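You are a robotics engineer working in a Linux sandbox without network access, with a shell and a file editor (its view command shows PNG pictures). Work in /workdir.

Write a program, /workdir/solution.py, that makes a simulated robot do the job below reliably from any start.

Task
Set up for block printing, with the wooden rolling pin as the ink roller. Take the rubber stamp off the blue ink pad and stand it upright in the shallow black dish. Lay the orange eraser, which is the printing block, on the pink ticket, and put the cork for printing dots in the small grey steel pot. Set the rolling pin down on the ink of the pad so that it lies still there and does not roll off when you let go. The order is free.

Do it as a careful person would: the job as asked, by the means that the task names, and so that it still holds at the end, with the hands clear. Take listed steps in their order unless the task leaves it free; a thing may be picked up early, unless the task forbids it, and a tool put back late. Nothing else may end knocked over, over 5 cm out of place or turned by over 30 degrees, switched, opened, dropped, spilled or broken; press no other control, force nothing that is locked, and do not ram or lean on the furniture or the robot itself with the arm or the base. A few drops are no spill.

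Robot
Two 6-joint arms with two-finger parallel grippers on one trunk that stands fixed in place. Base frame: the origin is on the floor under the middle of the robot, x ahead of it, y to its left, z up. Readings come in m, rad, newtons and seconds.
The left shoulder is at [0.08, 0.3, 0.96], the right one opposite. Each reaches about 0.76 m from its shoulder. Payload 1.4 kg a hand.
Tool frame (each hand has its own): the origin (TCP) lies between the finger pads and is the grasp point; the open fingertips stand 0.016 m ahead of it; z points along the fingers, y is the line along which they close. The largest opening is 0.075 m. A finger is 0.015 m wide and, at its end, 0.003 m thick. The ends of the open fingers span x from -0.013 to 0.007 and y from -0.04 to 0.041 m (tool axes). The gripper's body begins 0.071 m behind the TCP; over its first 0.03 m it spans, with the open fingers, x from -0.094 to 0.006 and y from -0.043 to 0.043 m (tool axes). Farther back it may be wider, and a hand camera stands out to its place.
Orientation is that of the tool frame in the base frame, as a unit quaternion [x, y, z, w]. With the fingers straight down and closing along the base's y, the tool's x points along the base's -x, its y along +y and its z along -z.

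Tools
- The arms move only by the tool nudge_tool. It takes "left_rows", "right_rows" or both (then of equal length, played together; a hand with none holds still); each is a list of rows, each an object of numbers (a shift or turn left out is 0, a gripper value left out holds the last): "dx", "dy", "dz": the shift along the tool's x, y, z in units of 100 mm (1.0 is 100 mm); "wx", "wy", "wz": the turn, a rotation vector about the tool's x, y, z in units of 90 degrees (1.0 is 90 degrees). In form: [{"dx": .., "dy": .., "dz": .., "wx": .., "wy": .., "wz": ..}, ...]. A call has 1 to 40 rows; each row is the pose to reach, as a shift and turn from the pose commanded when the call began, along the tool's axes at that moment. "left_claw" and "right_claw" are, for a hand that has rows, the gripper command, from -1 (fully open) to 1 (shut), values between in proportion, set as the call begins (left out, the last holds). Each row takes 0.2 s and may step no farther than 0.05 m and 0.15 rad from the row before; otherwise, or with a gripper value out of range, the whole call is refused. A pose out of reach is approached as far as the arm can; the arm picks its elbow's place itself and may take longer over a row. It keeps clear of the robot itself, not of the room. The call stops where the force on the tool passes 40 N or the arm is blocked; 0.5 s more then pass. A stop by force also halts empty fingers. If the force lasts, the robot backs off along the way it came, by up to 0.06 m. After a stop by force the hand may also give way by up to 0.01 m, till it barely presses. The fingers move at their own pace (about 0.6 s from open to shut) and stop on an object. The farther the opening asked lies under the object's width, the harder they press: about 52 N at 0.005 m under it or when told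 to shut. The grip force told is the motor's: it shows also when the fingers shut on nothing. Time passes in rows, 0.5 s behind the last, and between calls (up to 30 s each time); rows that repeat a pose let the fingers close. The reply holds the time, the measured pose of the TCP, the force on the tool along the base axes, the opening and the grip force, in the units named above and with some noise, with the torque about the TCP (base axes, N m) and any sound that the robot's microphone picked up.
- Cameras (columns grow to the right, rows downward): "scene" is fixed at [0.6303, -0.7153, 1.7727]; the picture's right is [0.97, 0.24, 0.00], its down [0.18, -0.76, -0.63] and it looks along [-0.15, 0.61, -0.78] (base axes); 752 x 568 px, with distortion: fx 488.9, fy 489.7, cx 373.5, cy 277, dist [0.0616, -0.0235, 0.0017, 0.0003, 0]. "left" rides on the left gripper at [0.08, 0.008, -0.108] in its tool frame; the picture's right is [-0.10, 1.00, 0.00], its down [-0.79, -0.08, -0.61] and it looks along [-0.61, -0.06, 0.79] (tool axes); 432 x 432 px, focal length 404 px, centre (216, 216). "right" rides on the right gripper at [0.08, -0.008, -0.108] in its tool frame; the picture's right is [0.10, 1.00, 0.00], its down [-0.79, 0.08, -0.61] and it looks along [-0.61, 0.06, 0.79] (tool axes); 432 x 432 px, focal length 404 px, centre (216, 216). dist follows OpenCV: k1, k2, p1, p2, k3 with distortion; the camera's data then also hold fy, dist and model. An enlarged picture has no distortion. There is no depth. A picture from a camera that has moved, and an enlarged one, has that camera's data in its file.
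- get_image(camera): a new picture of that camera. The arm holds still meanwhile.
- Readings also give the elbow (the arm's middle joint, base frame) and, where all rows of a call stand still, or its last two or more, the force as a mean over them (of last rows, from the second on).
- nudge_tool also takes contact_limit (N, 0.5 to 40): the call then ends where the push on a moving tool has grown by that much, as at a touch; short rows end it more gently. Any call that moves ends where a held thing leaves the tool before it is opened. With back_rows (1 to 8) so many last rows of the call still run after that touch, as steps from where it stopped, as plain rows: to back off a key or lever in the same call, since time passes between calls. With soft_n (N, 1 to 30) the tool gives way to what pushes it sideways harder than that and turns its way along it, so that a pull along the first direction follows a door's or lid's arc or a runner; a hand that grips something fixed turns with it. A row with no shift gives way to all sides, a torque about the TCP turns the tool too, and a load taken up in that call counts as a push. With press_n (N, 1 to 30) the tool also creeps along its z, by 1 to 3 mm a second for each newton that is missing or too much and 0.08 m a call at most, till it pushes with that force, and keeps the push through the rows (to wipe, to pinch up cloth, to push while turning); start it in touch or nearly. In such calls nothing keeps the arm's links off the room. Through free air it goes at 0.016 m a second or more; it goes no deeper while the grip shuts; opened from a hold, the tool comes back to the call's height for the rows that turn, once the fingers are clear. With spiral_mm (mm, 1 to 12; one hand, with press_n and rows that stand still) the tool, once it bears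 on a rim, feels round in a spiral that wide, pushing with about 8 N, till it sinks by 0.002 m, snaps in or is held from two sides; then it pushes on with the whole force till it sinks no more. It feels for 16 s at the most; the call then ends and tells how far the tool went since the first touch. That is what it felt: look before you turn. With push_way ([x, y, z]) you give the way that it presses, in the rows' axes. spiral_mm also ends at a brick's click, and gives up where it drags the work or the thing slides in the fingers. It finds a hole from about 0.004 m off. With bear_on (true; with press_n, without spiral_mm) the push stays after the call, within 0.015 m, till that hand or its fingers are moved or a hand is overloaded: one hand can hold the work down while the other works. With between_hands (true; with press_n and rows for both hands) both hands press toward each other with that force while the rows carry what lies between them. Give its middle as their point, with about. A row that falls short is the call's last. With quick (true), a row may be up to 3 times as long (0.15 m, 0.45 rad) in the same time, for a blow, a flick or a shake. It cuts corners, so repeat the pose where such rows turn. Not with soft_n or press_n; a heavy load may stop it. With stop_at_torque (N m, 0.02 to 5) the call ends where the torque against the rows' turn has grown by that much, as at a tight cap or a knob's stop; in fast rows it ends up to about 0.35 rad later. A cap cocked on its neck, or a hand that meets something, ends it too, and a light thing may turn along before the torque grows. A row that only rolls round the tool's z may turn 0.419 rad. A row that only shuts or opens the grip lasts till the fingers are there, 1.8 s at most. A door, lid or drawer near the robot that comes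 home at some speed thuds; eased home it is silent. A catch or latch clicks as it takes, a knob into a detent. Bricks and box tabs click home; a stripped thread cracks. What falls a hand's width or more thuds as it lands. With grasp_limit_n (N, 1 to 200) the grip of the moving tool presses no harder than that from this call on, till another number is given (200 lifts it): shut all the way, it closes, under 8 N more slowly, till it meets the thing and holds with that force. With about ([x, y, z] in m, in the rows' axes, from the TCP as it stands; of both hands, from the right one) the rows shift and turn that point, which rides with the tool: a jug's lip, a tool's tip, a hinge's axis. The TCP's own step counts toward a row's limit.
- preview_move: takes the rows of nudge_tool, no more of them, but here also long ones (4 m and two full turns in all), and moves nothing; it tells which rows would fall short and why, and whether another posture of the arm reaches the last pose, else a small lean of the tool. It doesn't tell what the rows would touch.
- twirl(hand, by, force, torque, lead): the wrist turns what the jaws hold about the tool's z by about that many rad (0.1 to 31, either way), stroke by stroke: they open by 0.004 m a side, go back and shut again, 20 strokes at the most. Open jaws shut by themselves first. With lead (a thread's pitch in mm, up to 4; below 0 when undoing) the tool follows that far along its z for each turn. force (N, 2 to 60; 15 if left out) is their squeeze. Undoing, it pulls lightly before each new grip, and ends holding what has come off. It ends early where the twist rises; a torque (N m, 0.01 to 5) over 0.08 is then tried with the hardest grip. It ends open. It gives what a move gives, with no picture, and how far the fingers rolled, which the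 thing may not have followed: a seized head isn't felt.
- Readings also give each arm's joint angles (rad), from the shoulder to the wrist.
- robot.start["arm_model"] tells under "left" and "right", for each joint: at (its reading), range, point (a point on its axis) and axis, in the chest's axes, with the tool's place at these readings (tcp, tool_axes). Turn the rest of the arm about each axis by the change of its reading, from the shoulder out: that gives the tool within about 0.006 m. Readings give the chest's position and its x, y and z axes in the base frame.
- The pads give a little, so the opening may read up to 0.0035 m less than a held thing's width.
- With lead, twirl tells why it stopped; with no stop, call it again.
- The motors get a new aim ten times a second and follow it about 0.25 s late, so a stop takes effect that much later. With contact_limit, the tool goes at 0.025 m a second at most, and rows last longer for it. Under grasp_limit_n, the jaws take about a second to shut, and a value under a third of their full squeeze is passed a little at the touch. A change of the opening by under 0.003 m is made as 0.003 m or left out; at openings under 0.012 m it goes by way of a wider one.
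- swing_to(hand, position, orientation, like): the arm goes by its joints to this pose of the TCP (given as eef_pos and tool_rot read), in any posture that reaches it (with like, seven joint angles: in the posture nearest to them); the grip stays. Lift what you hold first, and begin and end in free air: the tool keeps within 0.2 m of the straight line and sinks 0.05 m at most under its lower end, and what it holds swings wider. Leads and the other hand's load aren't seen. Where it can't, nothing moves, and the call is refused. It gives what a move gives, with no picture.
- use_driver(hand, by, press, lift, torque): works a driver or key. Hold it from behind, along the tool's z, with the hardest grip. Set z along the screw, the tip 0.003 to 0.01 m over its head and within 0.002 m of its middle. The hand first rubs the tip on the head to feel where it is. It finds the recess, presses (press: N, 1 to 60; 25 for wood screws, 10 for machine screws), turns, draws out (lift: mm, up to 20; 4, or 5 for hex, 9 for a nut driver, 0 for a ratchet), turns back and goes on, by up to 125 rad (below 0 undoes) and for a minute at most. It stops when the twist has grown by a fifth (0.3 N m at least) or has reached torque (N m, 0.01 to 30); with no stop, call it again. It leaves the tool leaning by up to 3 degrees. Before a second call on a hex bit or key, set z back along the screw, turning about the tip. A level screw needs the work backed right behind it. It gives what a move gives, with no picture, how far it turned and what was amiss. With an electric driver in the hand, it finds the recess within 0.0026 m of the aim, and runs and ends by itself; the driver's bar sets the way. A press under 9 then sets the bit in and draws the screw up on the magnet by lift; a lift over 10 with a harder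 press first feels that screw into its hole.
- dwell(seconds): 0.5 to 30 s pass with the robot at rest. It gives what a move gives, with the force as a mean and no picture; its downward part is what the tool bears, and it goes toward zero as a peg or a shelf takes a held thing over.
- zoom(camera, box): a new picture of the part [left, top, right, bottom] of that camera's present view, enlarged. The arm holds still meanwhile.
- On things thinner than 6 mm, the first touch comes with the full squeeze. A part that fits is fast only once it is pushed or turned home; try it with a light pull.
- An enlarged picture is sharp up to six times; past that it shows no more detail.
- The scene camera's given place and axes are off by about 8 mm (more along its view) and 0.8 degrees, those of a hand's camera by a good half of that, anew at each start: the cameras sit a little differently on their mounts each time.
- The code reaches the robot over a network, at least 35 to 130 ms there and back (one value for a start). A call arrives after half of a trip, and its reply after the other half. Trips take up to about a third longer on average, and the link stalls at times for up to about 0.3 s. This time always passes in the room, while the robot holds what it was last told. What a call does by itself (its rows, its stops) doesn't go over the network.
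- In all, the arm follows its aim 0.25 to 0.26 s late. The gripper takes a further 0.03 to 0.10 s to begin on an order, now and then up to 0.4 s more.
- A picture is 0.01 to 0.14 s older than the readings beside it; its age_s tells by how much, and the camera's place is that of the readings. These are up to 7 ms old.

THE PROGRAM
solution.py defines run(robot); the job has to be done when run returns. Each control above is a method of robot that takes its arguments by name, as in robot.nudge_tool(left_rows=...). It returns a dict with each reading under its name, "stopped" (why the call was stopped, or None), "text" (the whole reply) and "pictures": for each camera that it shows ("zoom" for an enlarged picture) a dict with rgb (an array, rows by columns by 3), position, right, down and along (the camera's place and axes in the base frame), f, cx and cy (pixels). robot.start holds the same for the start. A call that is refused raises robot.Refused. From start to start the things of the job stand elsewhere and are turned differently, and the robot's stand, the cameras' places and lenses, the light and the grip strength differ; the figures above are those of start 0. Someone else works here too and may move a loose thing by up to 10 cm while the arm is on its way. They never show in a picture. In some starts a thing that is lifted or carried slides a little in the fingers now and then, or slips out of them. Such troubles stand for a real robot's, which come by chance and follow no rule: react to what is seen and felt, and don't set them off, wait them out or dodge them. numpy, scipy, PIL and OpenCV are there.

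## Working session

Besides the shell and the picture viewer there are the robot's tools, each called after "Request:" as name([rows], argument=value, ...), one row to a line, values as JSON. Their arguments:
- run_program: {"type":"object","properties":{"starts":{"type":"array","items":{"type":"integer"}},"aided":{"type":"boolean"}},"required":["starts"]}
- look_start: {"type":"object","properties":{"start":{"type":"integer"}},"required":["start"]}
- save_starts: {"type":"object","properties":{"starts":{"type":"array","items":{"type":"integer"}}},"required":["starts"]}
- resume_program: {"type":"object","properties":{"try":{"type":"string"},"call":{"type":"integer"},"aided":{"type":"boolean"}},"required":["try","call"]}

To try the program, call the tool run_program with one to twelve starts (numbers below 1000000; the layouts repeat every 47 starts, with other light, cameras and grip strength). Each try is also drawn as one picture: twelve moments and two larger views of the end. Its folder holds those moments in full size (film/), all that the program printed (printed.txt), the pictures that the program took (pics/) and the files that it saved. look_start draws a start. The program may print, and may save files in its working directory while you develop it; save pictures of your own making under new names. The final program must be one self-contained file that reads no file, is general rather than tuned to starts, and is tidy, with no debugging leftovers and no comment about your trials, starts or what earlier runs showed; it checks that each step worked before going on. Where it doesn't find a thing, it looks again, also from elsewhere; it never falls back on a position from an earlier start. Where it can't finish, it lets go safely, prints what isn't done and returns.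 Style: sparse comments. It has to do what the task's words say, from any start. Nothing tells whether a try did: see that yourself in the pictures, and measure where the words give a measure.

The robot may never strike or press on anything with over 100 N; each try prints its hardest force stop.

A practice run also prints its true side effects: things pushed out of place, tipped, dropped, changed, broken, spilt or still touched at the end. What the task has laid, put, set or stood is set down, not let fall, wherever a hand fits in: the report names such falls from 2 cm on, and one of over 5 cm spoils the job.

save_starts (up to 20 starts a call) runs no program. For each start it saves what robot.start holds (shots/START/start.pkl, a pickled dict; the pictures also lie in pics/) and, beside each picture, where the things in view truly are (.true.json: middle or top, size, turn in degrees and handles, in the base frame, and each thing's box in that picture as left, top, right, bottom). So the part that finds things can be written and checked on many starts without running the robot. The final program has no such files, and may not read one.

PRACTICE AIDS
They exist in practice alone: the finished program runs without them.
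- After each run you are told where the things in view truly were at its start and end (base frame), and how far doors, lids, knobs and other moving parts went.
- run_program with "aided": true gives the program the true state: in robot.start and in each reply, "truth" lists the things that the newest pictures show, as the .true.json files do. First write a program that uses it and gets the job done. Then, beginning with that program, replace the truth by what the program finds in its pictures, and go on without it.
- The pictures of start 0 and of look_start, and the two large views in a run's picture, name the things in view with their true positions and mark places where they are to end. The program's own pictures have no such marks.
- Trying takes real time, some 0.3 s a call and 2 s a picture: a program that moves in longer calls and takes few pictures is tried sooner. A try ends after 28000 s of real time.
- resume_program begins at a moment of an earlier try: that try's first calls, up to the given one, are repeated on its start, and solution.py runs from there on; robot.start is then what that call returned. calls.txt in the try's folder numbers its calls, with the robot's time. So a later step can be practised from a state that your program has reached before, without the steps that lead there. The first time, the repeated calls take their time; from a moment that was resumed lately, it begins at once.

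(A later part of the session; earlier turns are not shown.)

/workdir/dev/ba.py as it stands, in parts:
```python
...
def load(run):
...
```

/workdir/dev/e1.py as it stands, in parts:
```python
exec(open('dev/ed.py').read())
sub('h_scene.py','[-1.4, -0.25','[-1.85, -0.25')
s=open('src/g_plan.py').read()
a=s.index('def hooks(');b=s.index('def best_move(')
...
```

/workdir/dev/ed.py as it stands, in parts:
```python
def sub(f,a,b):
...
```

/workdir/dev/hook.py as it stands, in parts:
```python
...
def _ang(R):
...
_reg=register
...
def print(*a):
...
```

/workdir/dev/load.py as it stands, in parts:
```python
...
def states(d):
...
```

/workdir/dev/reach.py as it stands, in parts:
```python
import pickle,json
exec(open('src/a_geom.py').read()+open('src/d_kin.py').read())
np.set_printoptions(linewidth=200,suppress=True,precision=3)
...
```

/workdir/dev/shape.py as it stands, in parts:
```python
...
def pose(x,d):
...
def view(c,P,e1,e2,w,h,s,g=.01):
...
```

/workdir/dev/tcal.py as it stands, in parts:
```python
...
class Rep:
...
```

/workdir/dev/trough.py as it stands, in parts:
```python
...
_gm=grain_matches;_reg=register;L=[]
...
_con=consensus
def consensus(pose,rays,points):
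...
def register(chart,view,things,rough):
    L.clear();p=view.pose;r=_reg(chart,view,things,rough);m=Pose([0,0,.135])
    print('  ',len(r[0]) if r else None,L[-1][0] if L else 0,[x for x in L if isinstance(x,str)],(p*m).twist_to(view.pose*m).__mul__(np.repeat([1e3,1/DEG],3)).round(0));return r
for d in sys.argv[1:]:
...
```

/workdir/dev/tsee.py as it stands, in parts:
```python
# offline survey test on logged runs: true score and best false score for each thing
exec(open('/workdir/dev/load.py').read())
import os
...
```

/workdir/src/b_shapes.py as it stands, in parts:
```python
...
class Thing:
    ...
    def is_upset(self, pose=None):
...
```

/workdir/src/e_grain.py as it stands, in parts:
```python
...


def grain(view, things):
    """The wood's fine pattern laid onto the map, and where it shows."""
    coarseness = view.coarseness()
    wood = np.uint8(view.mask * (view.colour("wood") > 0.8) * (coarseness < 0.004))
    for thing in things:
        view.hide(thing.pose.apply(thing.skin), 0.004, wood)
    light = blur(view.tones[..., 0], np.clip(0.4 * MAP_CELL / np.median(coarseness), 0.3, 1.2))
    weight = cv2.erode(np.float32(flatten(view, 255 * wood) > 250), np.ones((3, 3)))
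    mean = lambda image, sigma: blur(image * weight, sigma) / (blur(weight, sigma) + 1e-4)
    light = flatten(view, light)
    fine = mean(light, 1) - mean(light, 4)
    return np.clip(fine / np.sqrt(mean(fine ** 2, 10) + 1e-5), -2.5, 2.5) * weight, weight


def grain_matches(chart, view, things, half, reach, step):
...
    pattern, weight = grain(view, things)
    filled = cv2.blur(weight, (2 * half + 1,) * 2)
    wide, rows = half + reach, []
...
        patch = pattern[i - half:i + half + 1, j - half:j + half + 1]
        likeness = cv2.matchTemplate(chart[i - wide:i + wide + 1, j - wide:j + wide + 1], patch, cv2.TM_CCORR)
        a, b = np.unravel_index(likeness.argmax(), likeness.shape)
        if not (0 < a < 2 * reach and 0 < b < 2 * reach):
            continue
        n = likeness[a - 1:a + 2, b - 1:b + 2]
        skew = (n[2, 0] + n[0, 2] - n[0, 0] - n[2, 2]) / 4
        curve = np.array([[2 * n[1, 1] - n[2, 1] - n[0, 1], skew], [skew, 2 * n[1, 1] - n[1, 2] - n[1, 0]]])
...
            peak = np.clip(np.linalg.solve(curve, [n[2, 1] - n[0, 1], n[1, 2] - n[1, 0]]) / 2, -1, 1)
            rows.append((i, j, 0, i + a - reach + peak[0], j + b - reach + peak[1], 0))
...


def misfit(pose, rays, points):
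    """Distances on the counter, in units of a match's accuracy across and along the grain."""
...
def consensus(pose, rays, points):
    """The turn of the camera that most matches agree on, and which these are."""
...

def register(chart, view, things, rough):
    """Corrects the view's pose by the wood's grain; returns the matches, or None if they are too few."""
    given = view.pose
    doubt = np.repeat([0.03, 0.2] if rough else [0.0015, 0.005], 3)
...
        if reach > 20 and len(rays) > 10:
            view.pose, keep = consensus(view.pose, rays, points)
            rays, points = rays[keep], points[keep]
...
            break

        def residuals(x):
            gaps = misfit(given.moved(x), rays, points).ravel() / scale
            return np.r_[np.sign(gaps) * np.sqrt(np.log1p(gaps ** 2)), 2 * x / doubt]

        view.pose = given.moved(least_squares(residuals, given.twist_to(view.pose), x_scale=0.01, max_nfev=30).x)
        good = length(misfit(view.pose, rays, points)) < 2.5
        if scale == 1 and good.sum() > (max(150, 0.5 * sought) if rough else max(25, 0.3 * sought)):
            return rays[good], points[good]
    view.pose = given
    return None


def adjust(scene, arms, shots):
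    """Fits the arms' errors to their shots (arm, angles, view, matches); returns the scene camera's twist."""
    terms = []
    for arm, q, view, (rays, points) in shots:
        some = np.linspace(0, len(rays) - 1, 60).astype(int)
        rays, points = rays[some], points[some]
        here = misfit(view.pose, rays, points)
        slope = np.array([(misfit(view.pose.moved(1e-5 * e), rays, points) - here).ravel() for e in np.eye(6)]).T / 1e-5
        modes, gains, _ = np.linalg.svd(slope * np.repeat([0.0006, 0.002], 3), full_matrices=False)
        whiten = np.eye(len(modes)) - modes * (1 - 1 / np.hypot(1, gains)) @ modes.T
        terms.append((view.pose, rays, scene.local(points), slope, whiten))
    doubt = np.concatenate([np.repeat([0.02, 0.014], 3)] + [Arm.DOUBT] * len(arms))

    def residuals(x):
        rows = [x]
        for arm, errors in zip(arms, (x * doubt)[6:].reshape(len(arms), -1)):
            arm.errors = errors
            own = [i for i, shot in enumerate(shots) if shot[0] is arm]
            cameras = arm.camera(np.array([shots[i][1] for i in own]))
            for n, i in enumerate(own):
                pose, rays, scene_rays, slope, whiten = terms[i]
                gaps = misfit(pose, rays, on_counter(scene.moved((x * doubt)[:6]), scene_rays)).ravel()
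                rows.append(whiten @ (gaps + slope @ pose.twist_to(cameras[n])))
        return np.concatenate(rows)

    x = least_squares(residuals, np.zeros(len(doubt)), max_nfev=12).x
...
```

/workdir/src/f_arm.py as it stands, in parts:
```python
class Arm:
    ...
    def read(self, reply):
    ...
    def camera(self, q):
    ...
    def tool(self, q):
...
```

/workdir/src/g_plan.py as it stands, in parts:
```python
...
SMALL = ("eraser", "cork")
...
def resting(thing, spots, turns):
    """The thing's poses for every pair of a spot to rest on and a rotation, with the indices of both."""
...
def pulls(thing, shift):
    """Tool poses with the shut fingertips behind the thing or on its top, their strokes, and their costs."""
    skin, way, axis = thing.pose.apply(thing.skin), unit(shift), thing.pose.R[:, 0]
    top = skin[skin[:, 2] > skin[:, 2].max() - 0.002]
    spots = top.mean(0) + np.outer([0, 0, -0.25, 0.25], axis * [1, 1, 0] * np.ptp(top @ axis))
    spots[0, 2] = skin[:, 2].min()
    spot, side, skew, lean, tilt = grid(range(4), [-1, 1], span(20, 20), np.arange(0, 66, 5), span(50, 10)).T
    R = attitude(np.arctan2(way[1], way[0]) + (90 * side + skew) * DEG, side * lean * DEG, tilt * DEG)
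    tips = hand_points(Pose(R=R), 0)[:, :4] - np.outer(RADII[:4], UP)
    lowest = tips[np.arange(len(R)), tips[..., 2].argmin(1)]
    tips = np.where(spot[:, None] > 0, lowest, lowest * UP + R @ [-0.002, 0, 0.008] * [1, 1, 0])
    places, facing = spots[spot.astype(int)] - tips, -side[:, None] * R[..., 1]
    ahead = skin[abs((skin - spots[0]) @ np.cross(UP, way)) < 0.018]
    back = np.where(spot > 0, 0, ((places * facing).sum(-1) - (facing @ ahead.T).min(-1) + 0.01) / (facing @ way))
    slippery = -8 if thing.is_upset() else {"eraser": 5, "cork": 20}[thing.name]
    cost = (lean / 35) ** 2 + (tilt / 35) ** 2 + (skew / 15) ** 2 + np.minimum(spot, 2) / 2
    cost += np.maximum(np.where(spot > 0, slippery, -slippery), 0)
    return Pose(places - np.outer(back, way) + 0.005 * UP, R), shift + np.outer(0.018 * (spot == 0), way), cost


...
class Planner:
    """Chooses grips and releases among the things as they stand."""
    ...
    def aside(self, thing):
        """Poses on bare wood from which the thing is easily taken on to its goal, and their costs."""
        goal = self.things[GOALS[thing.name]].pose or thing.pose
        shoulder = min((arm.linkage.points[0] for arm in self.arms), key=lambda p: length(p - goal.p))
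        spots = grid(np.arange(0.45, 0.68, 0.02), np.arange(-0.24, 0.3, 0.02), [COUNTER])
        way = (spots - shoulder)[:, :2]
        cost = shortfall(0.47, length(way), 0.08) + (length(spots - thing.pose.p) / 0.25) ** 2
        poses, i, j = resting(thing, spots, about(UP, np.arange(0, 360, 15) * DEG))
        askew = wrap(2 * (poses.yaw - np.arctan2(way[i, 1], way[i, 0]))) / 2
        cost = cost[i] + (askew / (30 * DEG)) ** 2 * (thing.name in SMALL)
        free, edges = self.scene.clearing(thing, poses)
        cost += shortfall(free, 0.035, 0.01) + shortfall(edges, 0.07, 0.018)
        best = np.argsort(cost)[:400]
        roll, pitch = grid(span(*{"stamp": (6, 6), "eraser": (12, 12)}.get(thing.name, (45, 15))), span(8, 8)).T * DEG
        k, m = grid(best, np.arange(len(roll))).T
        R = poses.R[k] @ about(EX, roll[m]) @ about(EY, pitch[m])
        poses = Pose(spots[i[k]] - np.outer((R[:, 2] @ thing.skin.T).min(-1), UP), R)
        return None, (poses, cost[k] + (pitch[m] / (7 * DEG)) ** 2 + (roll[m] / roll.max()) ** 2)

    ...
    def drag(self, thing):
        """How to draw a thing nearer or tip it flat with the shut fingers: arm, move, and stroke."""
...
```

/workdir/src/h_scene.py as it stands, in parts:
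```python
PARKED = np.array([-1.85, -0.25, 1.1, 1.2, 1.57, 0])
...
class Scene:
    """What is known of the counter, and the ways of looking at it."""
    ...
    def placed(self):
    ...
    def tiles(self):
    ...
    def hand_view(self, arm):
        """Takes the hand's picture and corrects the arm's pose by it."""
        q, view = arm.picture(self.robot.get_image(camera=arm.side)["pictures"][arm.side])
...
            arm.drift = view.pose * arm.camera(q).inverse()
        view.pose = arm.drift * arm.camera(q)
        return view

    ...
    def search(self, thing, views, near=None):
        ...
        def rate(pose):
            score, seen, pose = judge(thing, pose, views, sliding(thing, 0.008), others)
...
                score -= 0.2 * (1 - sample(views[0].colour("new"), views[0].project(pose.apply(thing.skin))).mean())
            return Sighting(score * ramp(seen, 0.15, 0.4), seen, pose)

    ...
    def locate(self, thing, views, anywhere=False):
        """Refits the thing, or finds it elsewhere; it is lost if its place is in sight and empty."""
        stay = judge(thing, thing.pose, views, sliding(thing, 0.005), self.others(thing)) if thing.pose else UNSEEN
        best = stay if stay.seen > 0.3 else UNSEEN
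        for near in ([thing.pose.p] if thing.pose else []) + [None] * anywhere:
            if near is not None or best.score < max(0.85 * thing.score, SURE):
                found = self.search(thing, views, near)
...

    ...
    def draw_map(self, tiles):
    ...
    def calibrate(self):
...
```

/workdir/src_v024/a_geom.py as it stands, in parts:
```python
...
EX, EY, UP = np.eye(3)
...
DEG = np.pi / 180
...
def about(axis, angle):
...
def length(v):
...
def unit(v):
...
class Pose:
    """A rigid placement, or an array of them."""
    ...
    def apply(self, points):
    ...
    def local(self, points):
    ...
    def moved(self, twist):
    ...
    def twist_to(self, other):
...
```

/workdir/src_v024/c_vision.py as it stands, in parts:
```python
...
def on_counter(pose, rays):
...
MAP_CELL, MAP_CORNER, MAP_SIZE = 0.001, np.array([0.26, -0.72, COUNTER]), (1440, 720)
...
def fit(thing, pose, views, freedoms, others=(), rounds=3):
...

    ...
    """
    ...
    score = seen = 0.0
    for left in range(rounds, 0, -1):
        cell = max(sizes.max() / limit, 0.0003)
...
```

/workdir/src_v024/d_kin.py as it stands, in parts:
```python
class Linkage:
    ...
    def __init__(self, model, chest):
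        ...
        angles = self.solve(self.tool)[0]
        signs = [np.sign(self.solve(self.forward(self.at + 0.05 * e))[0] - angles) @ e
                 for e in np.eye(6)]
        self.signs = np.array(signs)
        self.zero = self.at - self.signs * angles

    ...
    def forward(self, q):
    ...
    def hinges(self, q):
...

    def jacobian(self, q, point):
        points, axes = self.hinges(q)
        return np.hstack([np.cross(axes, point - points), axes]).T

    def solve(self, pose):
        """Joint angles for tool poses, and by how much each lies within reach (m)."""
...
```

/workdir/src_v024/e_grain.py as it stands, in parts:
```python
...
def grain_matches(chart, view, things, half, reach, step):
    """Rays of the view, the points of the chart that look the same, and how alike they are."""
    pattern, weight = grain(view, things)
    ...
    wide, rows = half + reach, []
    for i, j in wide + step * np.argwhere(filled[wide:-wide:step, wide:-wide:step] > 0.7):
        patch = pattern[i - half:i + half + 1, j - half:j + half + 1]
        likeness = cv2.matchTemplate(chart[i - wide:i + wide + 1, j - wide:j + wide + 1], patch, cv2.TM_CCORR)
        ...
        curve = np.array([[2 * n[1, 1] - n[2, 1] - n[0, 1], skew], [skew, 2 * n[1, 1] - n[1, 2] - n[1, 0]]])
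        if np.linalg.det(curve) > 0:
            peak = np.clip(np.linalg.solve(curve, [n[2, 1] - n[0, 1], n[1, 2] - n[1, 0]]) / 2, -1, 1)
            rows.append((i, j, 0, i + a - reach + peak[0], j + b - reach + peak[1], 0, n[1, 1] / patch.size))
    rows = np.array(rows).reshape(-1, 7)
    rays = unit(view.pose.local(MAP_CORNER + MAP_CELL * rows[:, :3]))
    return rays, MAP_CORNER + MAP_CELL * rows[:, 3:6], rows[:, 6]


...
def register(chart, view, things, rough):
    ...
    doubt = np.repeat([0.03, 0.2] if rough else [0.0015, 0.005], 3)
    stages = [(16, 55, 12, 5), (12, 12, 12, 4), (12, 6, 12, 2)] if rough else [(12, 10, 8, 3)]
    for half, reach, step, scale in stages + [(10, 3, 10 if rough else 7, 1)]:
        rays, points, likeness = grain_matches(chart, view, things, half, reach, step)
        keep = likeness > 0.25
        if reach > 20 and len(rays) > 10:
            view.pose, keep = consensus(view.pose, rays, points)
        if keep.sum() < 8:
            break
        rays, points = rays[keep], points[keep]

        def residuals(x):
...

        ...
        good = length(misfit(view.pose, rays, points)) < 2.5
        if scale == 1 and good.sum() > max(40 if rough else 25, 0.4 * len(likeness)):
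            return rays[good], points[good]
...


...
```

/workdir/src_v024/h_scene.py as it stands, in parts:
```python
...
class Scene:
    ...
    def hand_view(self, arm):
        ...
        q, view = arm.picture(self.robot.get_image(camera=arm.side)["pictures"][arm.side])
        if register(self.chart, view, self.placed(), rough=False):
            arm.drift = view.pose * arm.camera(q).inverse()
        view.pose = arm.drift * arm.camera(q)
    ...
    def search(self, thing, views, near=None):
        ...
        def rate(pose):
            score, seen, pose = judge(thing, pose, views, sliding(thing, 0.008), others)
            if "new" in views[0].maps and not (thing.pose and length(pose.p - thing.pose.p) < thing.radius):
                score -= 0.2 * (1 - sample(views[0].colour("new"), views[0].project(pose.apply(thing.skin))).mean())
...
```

```bash
cd /workdir; cat > /tmp/e.py <<'EOF'
import sys; sys.path.insert(0,'/workdir/dev')
from ed import sub
G='e_grain.py'
sub(G,'"""Rays of the view, the points of the chart that look the same, and how alike they are."""','"""Rays of the view, the points of the chart that look the same, and how many were sought."""')
sub(G,'''    for i, j in wide + step * np.argwhere(filled[wide:-wide:step, wide:-wide:step] > 0.7):
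''','''    sought = wide + step * np.argwhere(filled[wide:-wide:step, wide:-wide:step] > 0.7)
    for i, j in sought:
''')
sub(G,'if np.linalg.det(curve) > 0:','if np.linalg.det(curve) > 0 and n[1, 1] > 0.25 * patch.size:')
sub(G,'''j + b - reach + peak[1], 0, n[1, 1] / patch.size))
    rows = np.array(rows).reshape(-1, 7)
    rays = unit(view.pose.local(MAP_CORNER + MAP_CELL * rows[:, :3]))
    return rays, MAP_CORNER + MAP_CELL * rows[:, 3:6], rows[:, 6]
''','''j + b - reach + peak[1], 0))
    points = MAP_CORNER + MAP_CELL * np.array(rows).reshape(-1, 2, 3)
    return unit(view.pose.local(points[:, 0])), points[:, 1], len(sought)
''')
sub(G,'''    stages = [(16, 55, 12, 5), (12, 12, 12, 4), (12, 6, 12, 2)] if rough else [(12, 10, 8, 3)]
    for half, reach, step, scale in stages + [(10, 3, 10 if rough else 7, 1)]:
        rays, points, likeness = grain_matches(chart, view, things, half, reach, step)
        keep = likeness > 0.25
        if reach > 20 and len(rays) > 10:
            view.pose, keep = consensus(view.pose, rays, points)
        if keep.sum() < 8:
            break
        rays, points = rays[keep], points[keep]
''','''    for half, reach, step, scale in ROUGH_STAGES * 3 if rough else FINE_STAGES:
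        rays, points, sought = grain_matches(chart, view, things, half, reach, step)
        if reach > 20 and len(rays) > 10:
            view.pose, keep = consensus(view.pose, rays, points)
            rays, points = rays[keep], points[keep]
        if len(rays) < 8:
            break
''')
sub(G,'good.sum() > max(40 if rough else 25, 0.4 * len(likeness)):','good.sum() > (max(150, 0.5 * sought) if rough else max(25, 0.3 * sought)):')
sub(G,'''def grain(view, things):''','''# Half a patch, the reach of the search, the spacing of the patches (map cells), and the misfit allowed for.
ROUGH_STAGES = [(16, 55, 12, 5), (12, 12, 12, 4), (12, 6, 12, 2), (10, 3, 10, 1)]
FINE_STAGES = [(12, 10, 8, 3), (10, 3, 7, 1)]


def grain(view, things):''')
sub('h_scene.py','''        if register(self.chart, view, self.placed(), rough=False):
''','''        if any(register(self.chart, view, self.placed(), rough) for rough in (False, True)):
''')
sub('h_scene.py','''            if near is not None or''','''            if near is not None or''')
sub('h_scene.py','''if "new" in views[0].maps and not (thing.pose and length(pose.p - thing.pose.p) < thing.radius):''','''if "new" in views[0].maps and length((pose.p - thing.last_seen)[:2]) > thing.radius:''')
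EOF
python3 /tmp/e.py
python3 - <<'EOF'
s=open('/workdir/dev/trough.py').read()
a=s.index('def grain_matches');b=s.index('_con=consensus')
s=s[:a]+"def grain_matches(*a):\n    r=_gm(*a);L.append((r[2],len(r[0])));return r\n"+s[b:]
s=s.replace("""str([x if isinstance(x,str) else tuple(map(float,x)) for x in (L[0],L[1],L[-1])]).replace('.0,',',')""","""L[-1][0] if L else 0,[x for x in L if isinstance(x,str)]""")
open('/workdir/dev/trough.py','w').write(s)
EOF
export OMP_NUM_THREADS=1; (python3 dev/trough.py runs/025_start355 runs/024_start355 dev/cal/293.pkl > /tmp/a.txt 2>&1 &  python3 dev/trough.py dev/cal/185.pkl dev/cal/112.pkl runs/024_start374 > /tmp/b.txt 2>&1; wait); cat /tmp/a.txt /tmp/b.txt | grep -v "'agree [2-9][0-9][0-9]'\] "
```

```text
runs/025_start355
   493 574 ['agree 44'] [-5. 15. 16.  1. -3. -1.]
   611 689 ['agree 47', 'agree 115'] [-4. 14. 15.  1. -3. -0.]
   514 616 ['agree 71'] [-2. 16. 11. -0. -3. -1.]
   614 770 ['agree 83'] [-5. 18. 14.  0. -3. -2.]
runs/024_start355
   488 574 ['agree 46'] [-5. 15. 16.  1. -3. -1.]
   595 699 ['agree 54', 'agree 177'] [-4. 14. 15.  1. -3. -0.]
   529 627 ['agree 73'] [-2. 16. 11. -0. -3. -1.]
   618 768 ['agree 84'] [-5. 18. 14.  0. -3. -2.]
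dev/cal/293.pkl
   523 681 ['agree 197'] [-20.   1.  11.  -1.  -5.  -0.]
   512 675 ['agree 128'] [-30.  -5.   5.  -2.  -3.  -0.]
   784 961 ['agree 115'] [-20. -14.  11.  -0.  -4.  -0.]
   584 682 ['agree 191'] [-18.   3.   8.   2.  -2.  -0.]
dev/cal/185.pkl
   641 762 ['agree 154'] [ 18.   1. -12.  -5.   2.  -0.]
   388 460 ['agree 112'] [16.  2. -6. -4.  3.  0.]
   838 992 ['agree 68', 'agree 174'] [16. 13. -9. -1.  6.  0.]
   329 389 ['agree 63', 'agree 196'] [ 10.   0. -12.  -3.   5.  -0.]
dev/cal/112.pkl
   471 583 ['agree 71'] [-21.   6.   9.   2.  -3.  -3.]
runs/024_start374
   704 799 ['agree 81'] [ 12. -10. -11.  -4.   4.   2.]
   685 771 ['agree 45', 'agree 68'] [  4. -10.  -9.  -3.   4.   2.]
   760 855 ['agree 179'] [ -3. -11. -11.  -1.   3.   3.]
```

```bash
cd /workdir; export OMP_NUM_THREADS=1 OPENBLAS_NUM_THREADS=1; rm -r dev/shots; cat /tmp/all.txt | xargs -P2 -n5 python3 dev/mkshots.py; python3 dev/tadj.py > /tmp/adj.txt; python3 - <<'EOF'
import re
rows=[]
for l in open('/tmp/adj.txt'):
    n,r=l.split(' ',1)
    for s,p in zip('LR',r.strip().split(' | ')):
        v=p.split();rows.append((float(v[0]),n,s,len(v)-2,max(map(int,v[1:-1])),v[-1]))
print(sorted(rows)[-8:]);print('fewer than 6 shots',[r for r in rows if r[3]<6]);print('max rms',max(r[4] for r in rows))
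EOF
```

```text
Still running in the background as job /tmp/bash_jobs.1000/09a469ff4f96 (pid 19434).
```

```bash
cd /workdir; cat > dev/tfine.py <<'EOF'
exec(open('dev/load.py').read())
cv2.setNumThreads(1)
# fine registration on the recorded hand views: share of sought patches that match, from the recorded pose and from a spoilt one
_gm=grain_matches;L=[]
def grain_matches(*a):
    r=_gm(*a);L.append(r);return r
rng=np.random.default_rng(0)
def share(chart,v,th):
    L.clear();p=v.pose;FS=register(chart,v,th,False);rays,pts,n=L[-1];q=v.pose;v.pose=p
    return (len(FS[0]) if FS else 0),n,length((p*Pose([0,0,.135])).p-(q*Pose([0,0,.135])).p)*1e3
for d in sys.argv[1:]:
    out=[];bad=[]
    for k,V,th,held in states(d):
        placed=[t for t in th.values() if t.pose]
        if V[0].rgb.shape[1]>1000:chart=grain(V[0],placed)[0];continue
        if V[0].rgb.shape[:2]!=(432,432):continue
        v=V[0];g,n,e=share(chart,v,placed);out.append(f'{100*g//max(n,1)}' if g else f'-{n}')
        p=v.pose;v.pose=p.moved(np.r_[unit(rng.normal(size=3))*.012,unit(rng.normal(size=3))*2*DEG]);g,n,e=share(chart,v,placed)
        if g:
            register(chart,v,placed,False);e=length((p*Pose([0,0,.135])).p-(v.pose*Pose([0,0,.135])).p)*1e3
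            bad.append(f'{100*g//n}%/{e:.0f}mm')
    print(d[-8:],' '.join(out),'| spoilt accepted:',' '.join(bad),flush=True)
EOF
```

```text
(no output)
```

```bash
cd /workdir; cat /tmp/bash_jobs.1000/09a469ff4f96/stdout /tmp/bash_jobs.1000/09a469ff4f96/stderr; export OMP_NUM_THREADS=1 OPENBLAS_NUM_THREADS=1; ls -d runs/02[34]* | xargs -P2 -n5 python3 dev/tfine.py
```

```text
[(2.3, '48', 'L', 6, 4, 'n437'), (2.4, '024_start333', 'L', 6, 4, 'n544'), (2.4, '158', 'R', 6, 4, 'n356'), (2.4, '183', 'L', 2, 2, 'n370'), (2.5, '024_start333', 'R', 6, 5, 'n415'), (2.6, '103', 'R', 6, 5, 'n398'), (3.1, '57', 'L', 6, 4, 'n479'), (3.2, '240', 'R', 6, 3, 'n450')]
fewer than 6 shots [(2.3, '023_start332', 'L', 3, 2, 'n401'), (1.8, '023_start332', 'R', 5, 4, 'n303'), (1.4, '024_start329', 'L', 4, 2, 'n507'), (1.4, '025_start329', 'L', 4, 2, 'n511'), (1.7, '141', 'L', 3, 2, 'n451'), (2.4, '183', 'L', 2, 2, 'n370'), (2.2, '183', 'R', 5, 3, 'n344'), (1.3, '188', 'L', 5, 2, 'n456'), (1.5, '55', 'L', 5, 2, 'n494'), (1.1, '62', 'L', 5, 2, 'n458')]
max rms 6
start332 45 47 54 33 44 49 68 81 76 81 78 67 59 77 44 58 59 -474 40 56 59 41 61 56 | spoilt accepted: 34%/1mm 76%/1mm 76%/2mm 65%/5mm
start344 75 71 65 71 69 85 76 69 84 82 75 84 80 75 94 82 86 90 76 82 91 80 33 36 47 42 44 | spoilt accepted: 34%/3mm 51%/10mm 53%/1mm 72%/3mm
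start340 80 76 78 -0 -0 80 72 75 75 61 64 94 89 85 87 87 74 77 79 59 71 57 72 56 50 83 -23 | spoilt accepted: 63%/7mm 54%/9mm 35%/3mm 64%/4mm 56%/4mm 59%/4mm
start355 87 79 67 92 65 79 75 -0 88 82 84 92 87 83 85 84 62 80 81 78 82 85 77 84 79 80 82 89 -121 42 41 | spoilt accepted: 38%/9mm 60%/6mm 71%/3mm 56%/4mm 37%/4mm 69%/4mm 50%/5mm
start329 70 78 81 -0 -0 80 92 89 35 41 44 33 86 78 59 85 89 68 74 57 -11 -2 -1 -7 | spoilt accepted: 50%/6mm 59%/2mm
start358 76 65 66 93 -0 82 61 46 79 72 88 76 72 69 87 77 80 82 73 68 -17 -0 -68 45 -42 -19 | spoilt accepted: 37%/10mm 45%/6mm
start360 58 63 63 -314 32 83 76 69 76 79 72 -622 66 68 67 47 90 82 68 73 77 58 88 -2 -82 -57 | spoilt accepted: 69%/2mm 37%/9mm
start333 58 69 75 89 83 75 63 59 67 62 70 53 -479 33 49 49 77 75 57 69 63 63 33 32 80 89 73 -65 -91 -89 | spoilt accepted: 39%/6mm 63%/2mm 42%/1mm 66%/1mm 82%/4mm 47%/6mm
start336 73 70 74 90 78 77 89 87 89 83 74 90 83 86 77 75 65 83 79 67 -16 -2 -64 -45 | spoilt accepted: 53%/2mm 39%/4mm 58%/1mm
start374 87 78 73 96 90 90 89 83 78 71 79 92 90 82 80 75 80 72 70 93 87 82 76 72 86 74 61 -61 -40 | spoilt accepted: 50%/3mm 77%/4mm 88%/1mm 64%/8mm
```

```bash
cd /workdir; python3 - <<'EOF'
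s=open('/workdir/src/e_grain.py').read()
a=s.index('def register(');b=s.index('def adjust(')
s=s[:a]+'''def align(chart, view, things, stages, given, doubt):
    """Moves the view until its grain meets the chart's; returns the matches and their share of those sought."""
    for half, reach, step, scale in stages:
        rays, points, sought = grain_matches(chart, view, things, half, reach, step)
        if reach > 20 and len(rays) > 10:
            view.pose, keep = consensus(view.pose, rays, points)
            rays, points = rays[keep], points[keep]
        if len(rays) < 8:
            return rays, points, 0

        def residuals(x):
            gaps = misfit(given.moved(x), rays, points).ravel() / scale
            return np.r_[np.sign(gaps) * np.sqrt(np.log1p(gaps ** 2)), 2 * x / np.repeat(doubt, 3)]

        view.pose = given.moved(least_squares(residuals, given.twist_to(view.pose), x_scale=0.01, max_nfev=30).x)
    good = length(misfit(view.pose, rays, points)) < 2.5
    return rays[good], points[good], good.sum() / sought


def register(chart, view, things, rough):
    """Corrects the view's pose by the wood's grain; returns the matches, or None if they are too few."""
    given = view.pose
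    stages, doubt, least = (ROUGH_STAGES, [0.03, 0.2], 120) if rough else (FINE_STAGES, [0.0015, 0.005], 25)
    for wanted in (0.65, 0.45, 0.3) if rough else (0.2,):
        rays, points, share = align(chart, view, things, stages, given, doubt)
        if len(rays) > least and share > wanted:
            return rays, points
    view.pose = given
    return None


'''+s[b:]
open('/workdir/src/e_grain.py','w').write(s)
EOF
cat > dev/trough.py <<'EOF'
exec(open('dev/tcal.py').read().split("_adj=adjust")[0])
class Done(Exception):pass
def adjust(*a):raise Done
_al=align;_reg=register;L=[];O=[]
def align(*a):
    r=_al(*a);L.append(f'{r[2]*100:.0f}');return r
def register(chart,view,things,rough):
    L.clear();r=_reg(chart,view,things,rough);O.append('>'.join(L)+('' if r else 'X'));return r
for d in sys.argv[1:]:
    R=Rep(d);S=Scene(R);O.clear()
    for a in S.arms:a.q=PARKED;a.gap=.075
    try:S.calibrate()
    except Done:print(d[-12:],*O,flush=True)
EOF
export OMP_NUM_THREADS=1 OPENBLAS_NUM_THREADS=1; echo runs/023_start332 runs/024_start329 dev/cal/141.pkl dev/cal/183.pkl dev/cal/188.pkl dev/cal/55.pkl dev/cal/62.pkl runs/025_start355 dev/cal/293.pkl dev/cal/185.pkl dev/cal/112.pkl runs/024_start374 | xargs -P2 -n6 python3 dev/trough.py
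```

```text
v/cal/62.pkl 69 81 43>43>43 77 60>60 69 65 79 82 85 79 78
023_start332 70 59>59 49>49 46>46 57>57 48>48 87 50>50 62>62 44>44>44 63>63 56>56
025_start355 76 84 78 77 80 80 79 86 13>89 91 83 80
024_start329 87 80 29>30>30X 62>62 48>48 50>50 64>64 64>64 66 64>64 76 78
/cal/293.pkl 77 76 78 79 82 8>81 79 86 84 89 81 81
/cal/185.pkl 72 74 82 77 83 80 80 84 84 6>84 21>85 6>85
/cal/141.pkl 84 71 30>30>30X 61>60 49>49 50>50 69 70 78 71 82 79
/cal/112.pkl 82 84 82 85 85 81 82 81 16>75 80 76 78
/cal/183.pkl 81 78 21>21>21X 47>47 32>32>32 3>37>37 49>49 59>59 87 63>63 87 32>79
024_start374 87 91 88 92 89 90 86 88 3>89 91 89 89
/cal/188.pkl 65>65 77 49>49 62>62 56>56 57>57 66 68 67 66 66 66
v/cal/55.pkl 48>77 85 42>42>42 82 63>62 78 75 86 84 87 75 80
```

```bash
cd /workdir; export OMP_NUM_THREADS=1 OPENBLAS_NUM_THREADS=1; rm -r dev/shots; echo runs/023_start332 runs/024_start329 dev/cal/141.pkl dev/cal/183.pkl dev/cal/188.pkl dev/cal/55.pkl dev/cal/62.pkl runs/025_start355 dev/cal/293.pkl dev/cal/185.pkl dev/cal/112.pkl runs/024_start374 | xargs -P2 -n6 python3 dev/mkshots.py; python3 dev/tadj.py; ls -d runs/023_start332 runs/024_start360 runs/024_start333 runs/024_start358 | xargs -P2 -n2 python3 dev/tfine.py
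```

```text
023_start332 2.9 2 1 4 2 1 1 n401 | 1.7 3 1 4 3 1 2 n303
024_start329 1.4 2 2 2 1 2 n455 | 1.3 2 1 4 2 1 2 n406
024_start374 1.9 3 1 3 2 1 1 n720 | 1.5 3 1 4 3 1 1 n685
025_start355 1.3 3 1 4 2 1 2 n454 | 1.1 3 1 4 2 2 3 n493
112 1.4 2 1 4 3 1 2 n445 | 2.1 2 2 5 3 1 2 n471
141 1.6 2 2 2 1 2 n451 | 2.2 2 1 4 3 1 2 n420
183 2.6 2 2 2 1 1 n296 | 3.3 2 1 4 2 1 1 n344
185 1.2 3 1 4 3 1 2 n431 | 2.0 3 1 4 2 1 1 n329
188 1.3 2 1 3 2 1 2 n454 | 1.4 3 2 4 2 1 2 n439
293 1.7 2 1 3 2 1 2 n512 | 1.4 2 2 4 2 1 1 n584
55 1.5 2 1 4 2 1 1 n448 | 1.5 2 1 4 2 2 2 n471
62 1.2 3 1 5 2 1 2 n458 | 1.1 2 1 3 2 1 1 n520
start358 76 65 66 93 -0 82 61 46 79 72 88 76 72 69 87 77 80 82 73 68 -17 -0 -68 45 -42 -19 | spoilt accepted: 35%/4mm 58%/6mm
start332 45 47 54 33 44 49 68 81 76 81 78 67 59 77 44 58 59 27 40 56 59 41 61 56 | spoilt accepted: 34%/1mm 23%/12mm 76%/1mm 76%/2mm 65%/5mm
start360 58 63 63 27 32 83 76 69 76 79 72 28 66 68 67 47 90 82 68 73 77 58 88 -2 -82 -57 | spoilt accepted: 29%/11mm 52%/3mm 45%/3mm 55%/10mm
start333 58 69 75 89 83 75 63 59 67 62 70 53 27 33 49 49 77 75 57 69 63 63 33 32 80 89 73 -65 -91 -89 | spoilt accepted: 68%/3mm 48%/1mm 21%/6mm 54%/2mm 57%/4mm
```

```bash
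cd /workdir; sed -i 's/if rough else (0.2,):/if rough else (0.25,):/' src/e_grain.py; grep -n "DRAG stamp" -A14 runs/025_start329/trace.txt | grep -v "settle\|  reg" | sed -E 's/see .*(sta [^ ]+).* moved/\1 moved/' | cut -c1-140 | head -44; python3 dev/crop.py 025_start329:81:.58:-.19 025_start329:90:.58:-.19 025_start329:96:.58:-.19 025_start329:113:.58:-.19 025_start329:140:.58:-.19 025_start329:341:.58:-.19 025_start329:372:.58:-.19 025_start329:404:.58:-.19 025_start329:463:.58:-.19
```

```text
26:179s #81 DRAG stamp right 5.7 h-30 l25 t20 [ 586.4 -169.1  967.1] [-45.  -77.9   0. ]
27-186s #82   grip 0 -> 0.0 shift [-0.2  0.1 -0.1]
29-196s #87   sta 0.56/1.6 moved 0 UPSET ['stamp'] 
31-200s #90   sta 0.46/2.0>0.47 moved 2 UPSET ['stamp'] 
35-209s #96   sta 0.41/1.9>0.42 moved 2 UPSET ['stamp'] 
38-219s #101   down h-32 l25 t20 stop 0 at [ 0.7  0.2 -1.6]
39-222s #103   pressed at [3.2 0.4 1.1] aim -5 F [2.9, 0.5, 1.1]
40-243s #113   sta 0.66/1.0>0.66 moved 0 UPSET ['stamp'] 
41:243s #113 DRAG stamp right 5.7 h-15 l10 t30 [ 588.7 -163.6  967.7] [-19.4 -72.4   0. ]
42-250s #114   grip 0 -> 0.0 shift [-0.2  0.1 -0.1]
44-261s #119   sta 0.58/1.4 moved 0 UPSET ['stamp'] 
46-264s #122   sta 0.42/2.0>0.45 moved 3 UPSET ['stamp'] 
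50-273s #127   sta 0.43/1.9>0.44 moved 1 UPSET ['stamp'] 
53-279s #129   down h-13 l10 t30 stop 0 at [-0.7 -0.6 -0.2]
54-282s #131   pressed at [ 1.5 -0.6  2.1] aim -5 F [3.7, 0.8, 1.8]
55-301s #140   sta 0.63/1.0>0.64 moved 0 UPSET ['stamp'] 
--
190:678s #341 DRAG stamp right 13.9 h-30 l10 t30 [ 589.7 -162.3  967.7] [-52.5 -90.9   0. ]
191-686s #342   grip 0 -> 0.0 shift [-0.2  0.1 -0.1]
193-697s #347   sta 0.56/1.4 moved 0 UPSET ['stamp'] 
195-700s #350   sta 0.44/2.0>0.44 moved 2 UPSET ['stamp'] 
199-706s #355   sta 0.44/1.9>0.44 moved 1 UPSET ['stamp'] 
202-714s #359   down h-30 l10 t30 stop 0 at [-1.4 -1.1 -3.2]
203-718s #362   pressed at [ 4.   1.8 -3.3] aim -8 F [3.9, 0.9, 0.7]
204-739s #372   sta 0.47/1.0>0.62 moved 0 UPSET ['stamp'] 
205:739s #372 DRAG stamp right 13.1 h-30 l40 t0 [ 584.8 -160.8  964.9] [-45.  -77.9   0. ]
206-747s #373   grip 0 -> 0.0 shift [0. 0. 0.]
208-757s #378   sta 0.45/2.0>0.45 moved 3 UPSET ['stamp'] 
210-763s #381   sta 0.44/1.8>0.42 moved 1 UPSET ['stamp'] 
214-770s #386   sta 0.46/1.8>0.46 moved 2 UPSET ['stamp'] 
217-778s #390   down h-28 l40 t0 stop 0 at [1.2 0.1 3.9]
218-785s #394   pressed at [ 0.1  2.2 -3.3] aim -11 F [4.4, -0.8, 3.6]
219-805s #404   sta 0.25/1.0>0.67 moved 0 UPSET ['stamp'] 
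```

View /workdir/dev/s.png

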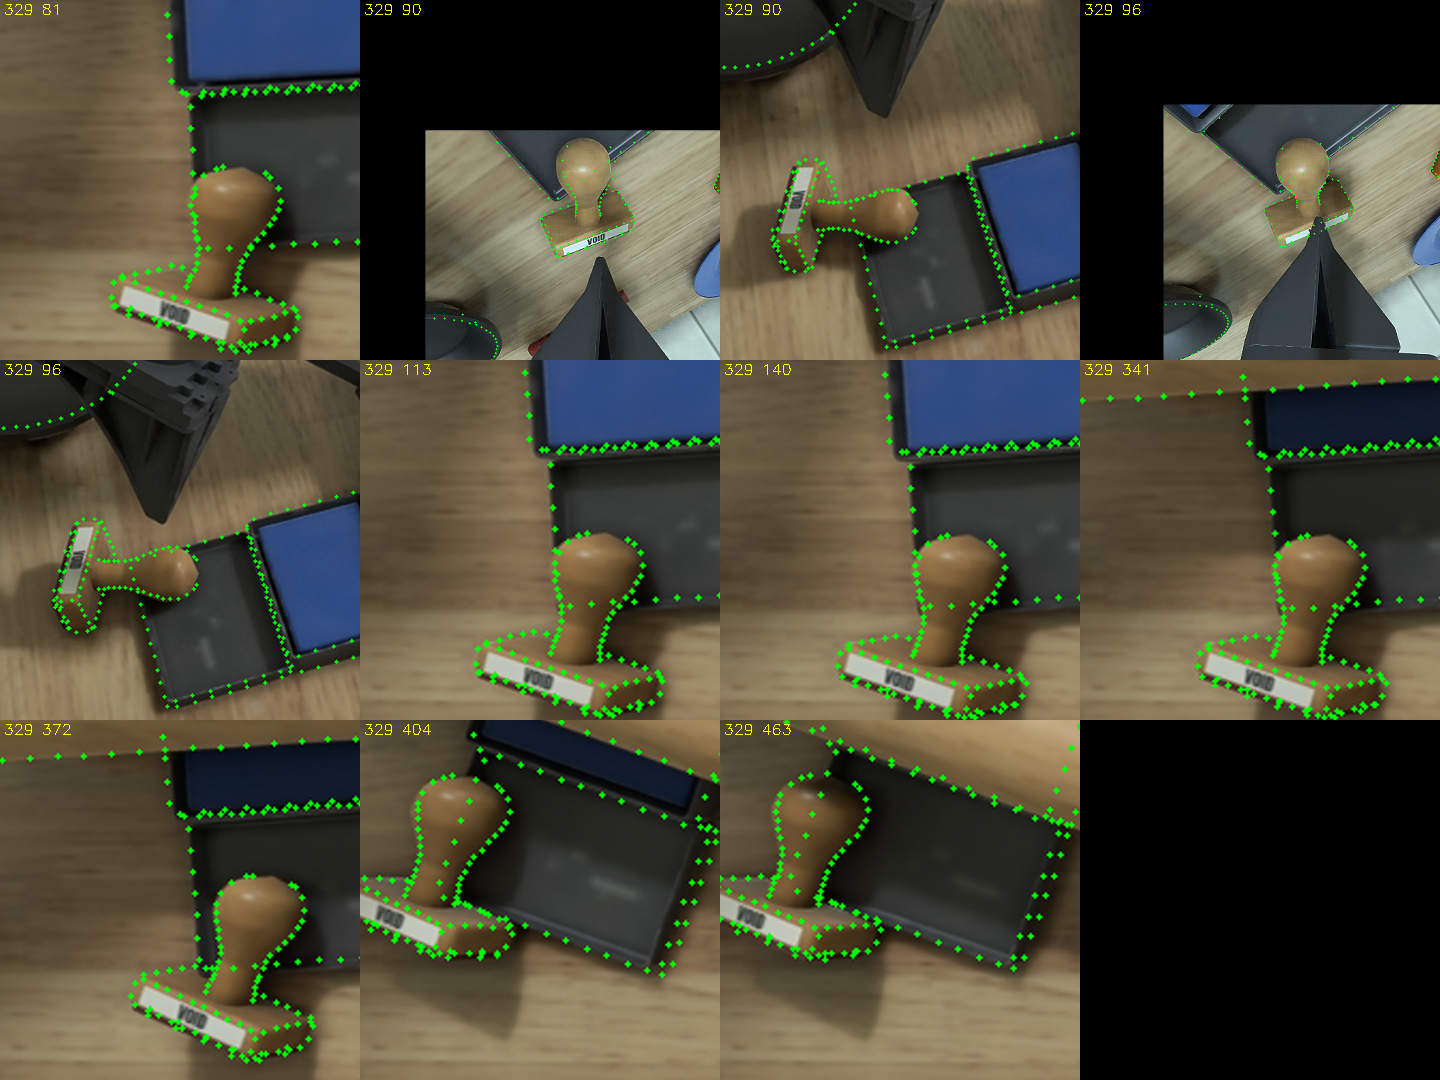

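```bash
cd /workdir; cat > /tmp/e.py <<'EOF'
import sys; sys.path.insert(0,'/workdir/dev')
from ed import sub
G='g_plan.py'
sub(G,'''    spots[0, 2] = skin[:, 2].min()
''','''    spots[0] = *skin.mean(0)[:2], skin[:, 2].min()
''')
sub(G,'''    slippery = -8 if thing.is_upset() else {"eraser": 5, "cork": 20}[thing.name]
''','''    slippery = -8 if thing.is_upset() and thing.name in SMALL else {"stamp": 12, "eraser": 5, "cork": 20}[thing.name]
''')
EOF
python3 /tmp/e.py; cat > dev/t3.py <<'EOF'
exec(open('dev/tcal.py').read().split("_adj=adjust")[0])
exec("def _ang"+open('dev/hook.py').read().split("def _ang")[1].split("def _wrap")[0])
R=Rep('runs/025_start329');S=Scene(R)
for a in S.arms:a.q=PARKED;a.gap=.075
S.calibrate();S.draw_map(S.tiles());P=Planner(S)
for k,V,th,held in states('runs/025_start329'):
    if k in(81,341):
        for n,t in S.things.items():t.pose=th[n].pose
        t=S.things['stamp'];print(t.pose.p*1e3,t.pose.R[:,2],t.pose.apply(t.skin).mean(0)*1e3)
        r=P.drag(t);print(r and (r[0].side,round(r[1].cost,1),_ang(r[1].tool.R),r[1].tool.p*1e3,r[2]*1e3))
EOF
python3 dev/t3.py
```

```text
[ 646.68 -184.44  925.57] [-0.93  0.35  0.1 ] [ 609.95 -170.73  929.5 ]
('right', np.float64(12.0), 'h35 l-40 t20', array([ 625.74, -252.21,  929.01]), array([-12.42,  46.36,   0.  ]))
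[ 650.77 -181.26  925.57] [-0.94  0.33  0.1 ] [ 613.76 -168.34  929.5 ]
('right', np.float64(25.1), 'h-30 l20 t20', array([ 590.74, -166.03,  967.49]), array([-52.5 , -90.93,   0.  ]))
```

```bash
cd /workdir; cat > dev/final.sh <<'EOF'
#!/bin/bash
cd /workdir; python3 - <<'PY'
import glob,re
s='\n\n\n'.join(open(f).read().strip('\n') for f in sorted(glob.glob('src/*.py')))+'\n'
open('solution.py','w').write(s)
PY
python3 -m py_compile solution.py
EOF
chmod +x dev/final.sh; dev/final.sh; python3 - <<'EOF'
import ast,re,collections
src=open('/workdir/solution.py').read();t=ast.parse(src)
words=collections.Counter(re.findall(r'[A-Za-z_]\w*',src))
names=set()
for n in ast.walk(t):
    if isinstance(n,(ast.FunctionDef,ast.ClassDef)):names.add(n.name)
    if isinstance(n,ast.Name) and isinstance(n.ctx,ast.Store):names.add(n.id)
    if isinstance(n,ast.Attribute) and isinstance(n.ctx,ast.Store):names.add(n.attr)
    if isinstance(n,ast.alias):names.add(n.asname or n.name)
print('used once',[n for n in names if words[n]<2])
loads={n.attr for n in ast.walk(t) if isinstance(n,ast.Attribute) and isinstance(n.ctx,ast.Load)}
print('attr never read',{n.attr for n in ast.walk(t) if isinstance(n,ast.Attribute) and isinstance(n.ctx,ast.Store)}-loads)
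for f in ast.walk(t):
    if isinstance(f,ast.FunctionDef):
        st={n.id for n in ast.walk(f) if isinstance(n,ast.Name) and isinstance(n.ctx,ast.Store)}|{a.arg for a in f.args.args}
        ld={n.id for n in ast.walk(f) if isinstance(n,ast.Name) and isinstance(n.ctx,ast.Load)}
        if st-ld-{'_','self'}:print('unused in',f.name,st-ld-{'_','self'})
import builtins
glob={n.id for s in t.body for n in ast.walk(s) if isinstance(n,ast.Name) and isinstance(n.ctx,ast.Store)}|names|{a.arg for n in ast.walk(t) if isinstance(n,ast.arguments) for a in n.args+([n.vararg] if n.vararg else [])+([n.kwarg] if n.kwarg else [])}|{n.name for n in ast.walk(t) if isinstance(n,ast.ExceptHandler)}|set(dir(builtins))
print('undefined',{n.id for n in ast.walk(t) if isinstance(n,ast.Name)}-glob)
print('long',[i+1 for i,l in enumerate(src.split('\n')) if len(l)>120],'lines',src.count('\n'),'triple blank','\n\n\n\n' in src)
EOF
grep -n "#\|open(" solution.py; grep -c "truth" solution.py
```

```text
used once ['__mul__', '__getitem__', 'jacobian']
attr never read set()
unused in fit {'left'}
unused in adjust {'q'}
unused in aside {'j'}
undefined set()
long [] lines 1847 triple blank False
297:                         (17, -60, 18), (12.2, -30, 9), (10.4, -16, 5)]) / 1000  # x, z, thickness
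687:# Half a patch, the reach of the search, the spacing of the patches (map cells), and the misfit allowed for.
814:    # Spread of the errors: joint offsets, joint sag per lever, twist of the base, twist of the camera.
816:    # How far friction holds each joint behind its command.
974:# Ways to take each thing: places on it (mm), headings against its long axis and the most skew (degrees),
975:# width (mm), the lean that is still easy (degrees), and a cost.
1124:    stretch = shortfall(slack, 0.024, 0.012) + shortfall(slack, 0.011, 0.003)  # a straight arm is imprecise
0
```

```bash
cd /workdir; cat > /tmp/e.py <<'EOF'
import sys; sys.path.insert(0,'/workdir/dev')
from ed import sub
sub('d_kin.py','''    def jacobian(self, q, point):
        points, axes = self.hinges(q)
        return np.hstack([np.cross(axes, point - points), axes]).T

''','')
sub('d_kin.py','''        signs = [np.sign(self.solve(self.forward(self.at + 0.05 * e))[0] - angles) @ e
                 for e in np.eye(6)]
        self.signs = np.array(signs)
''','''        self.signs = np.array([np.sign(self.solve(self.forward(self.at + 0.05 * e))[0] - angles) @ e for e in np.eye(6)])
''') if False else None
sub('c_vision.py','for left in range(rounds, 0, -1):','for _ in range(rounds):')
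sub('g_plan.py','''        poses, i, j = resting(thing, spots, about(UP, np.arange(0, 360, 15) * DEG))''','''        poses, i, _ = resting(thing, spots, about(UP, np.arange(0, 360, 15) * DEG))''')
sub('e_grain.py','terms.append((view.pose, rays, scene.local(points), slope, whiten))','terms.append((arm, q, view.pose, rays, scene.local(points), slope, whiten))')
sub('e_grain.py','''        rows = [x]
        for arm, errors in zip(arms, (x * doubt)[6:].reshape(len(arms), -1)):
            arm.errors = errors
            own = [i for i, shot in enumerate(shots) if shot[0] is arm]
            cameras = arm.camera(np.array([shots[i][1] for i in own]))
            for n, i in enumerate(own):
                pose, rays, scene_rays, slope, whiten = terms[i]
                gaps = misfit(pose, rays, on_counter(scene.moved((x * doubt)[:6]), scene_rays)).ravel()
                rows.append(whiten @ (gaps + slope @ pose.twist_to(cameras[n])))
        return np.concatenate(rows)
''','''        rows, camera = [x], scene.moved((x * doubt)[:6])
        for arm, errors in zip(arms, (x * doubt)[6:].reshape(len(arms), -1)):
            arm.errors = errors
        for arm, q, pose, rays, scene_rays, slope, whiten in terms:
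            gaps = misfit(pose, rays, on_counter(camera, scene_rays)).ravel()
            rows.append(whiten @ (gaps + slope @ pose.twist_to(arm.camera(q))))
        return np.concatenate(rows)
''')
EOF
python3 /tmp/e.py; time OMP_NUM_THREADS=1 python3 dev/tadj.py 025_start355 293 185; dev/mk.sh
```

```text
025_start355 1.3 3 1 4 2 1 2 n454 | 1.1 3 1 4 2 2 3 n493
293 1.7 2 1 3 2 1 2 n512 | 1.4 2 2 4 2 1 1 n584
185 1.2 3 1 4 3 1 2 n431 | 2.0 3 1 4 2 1 1 n329
real	0m5.550s
user	0m5.273s
sys	0m0.064s
```

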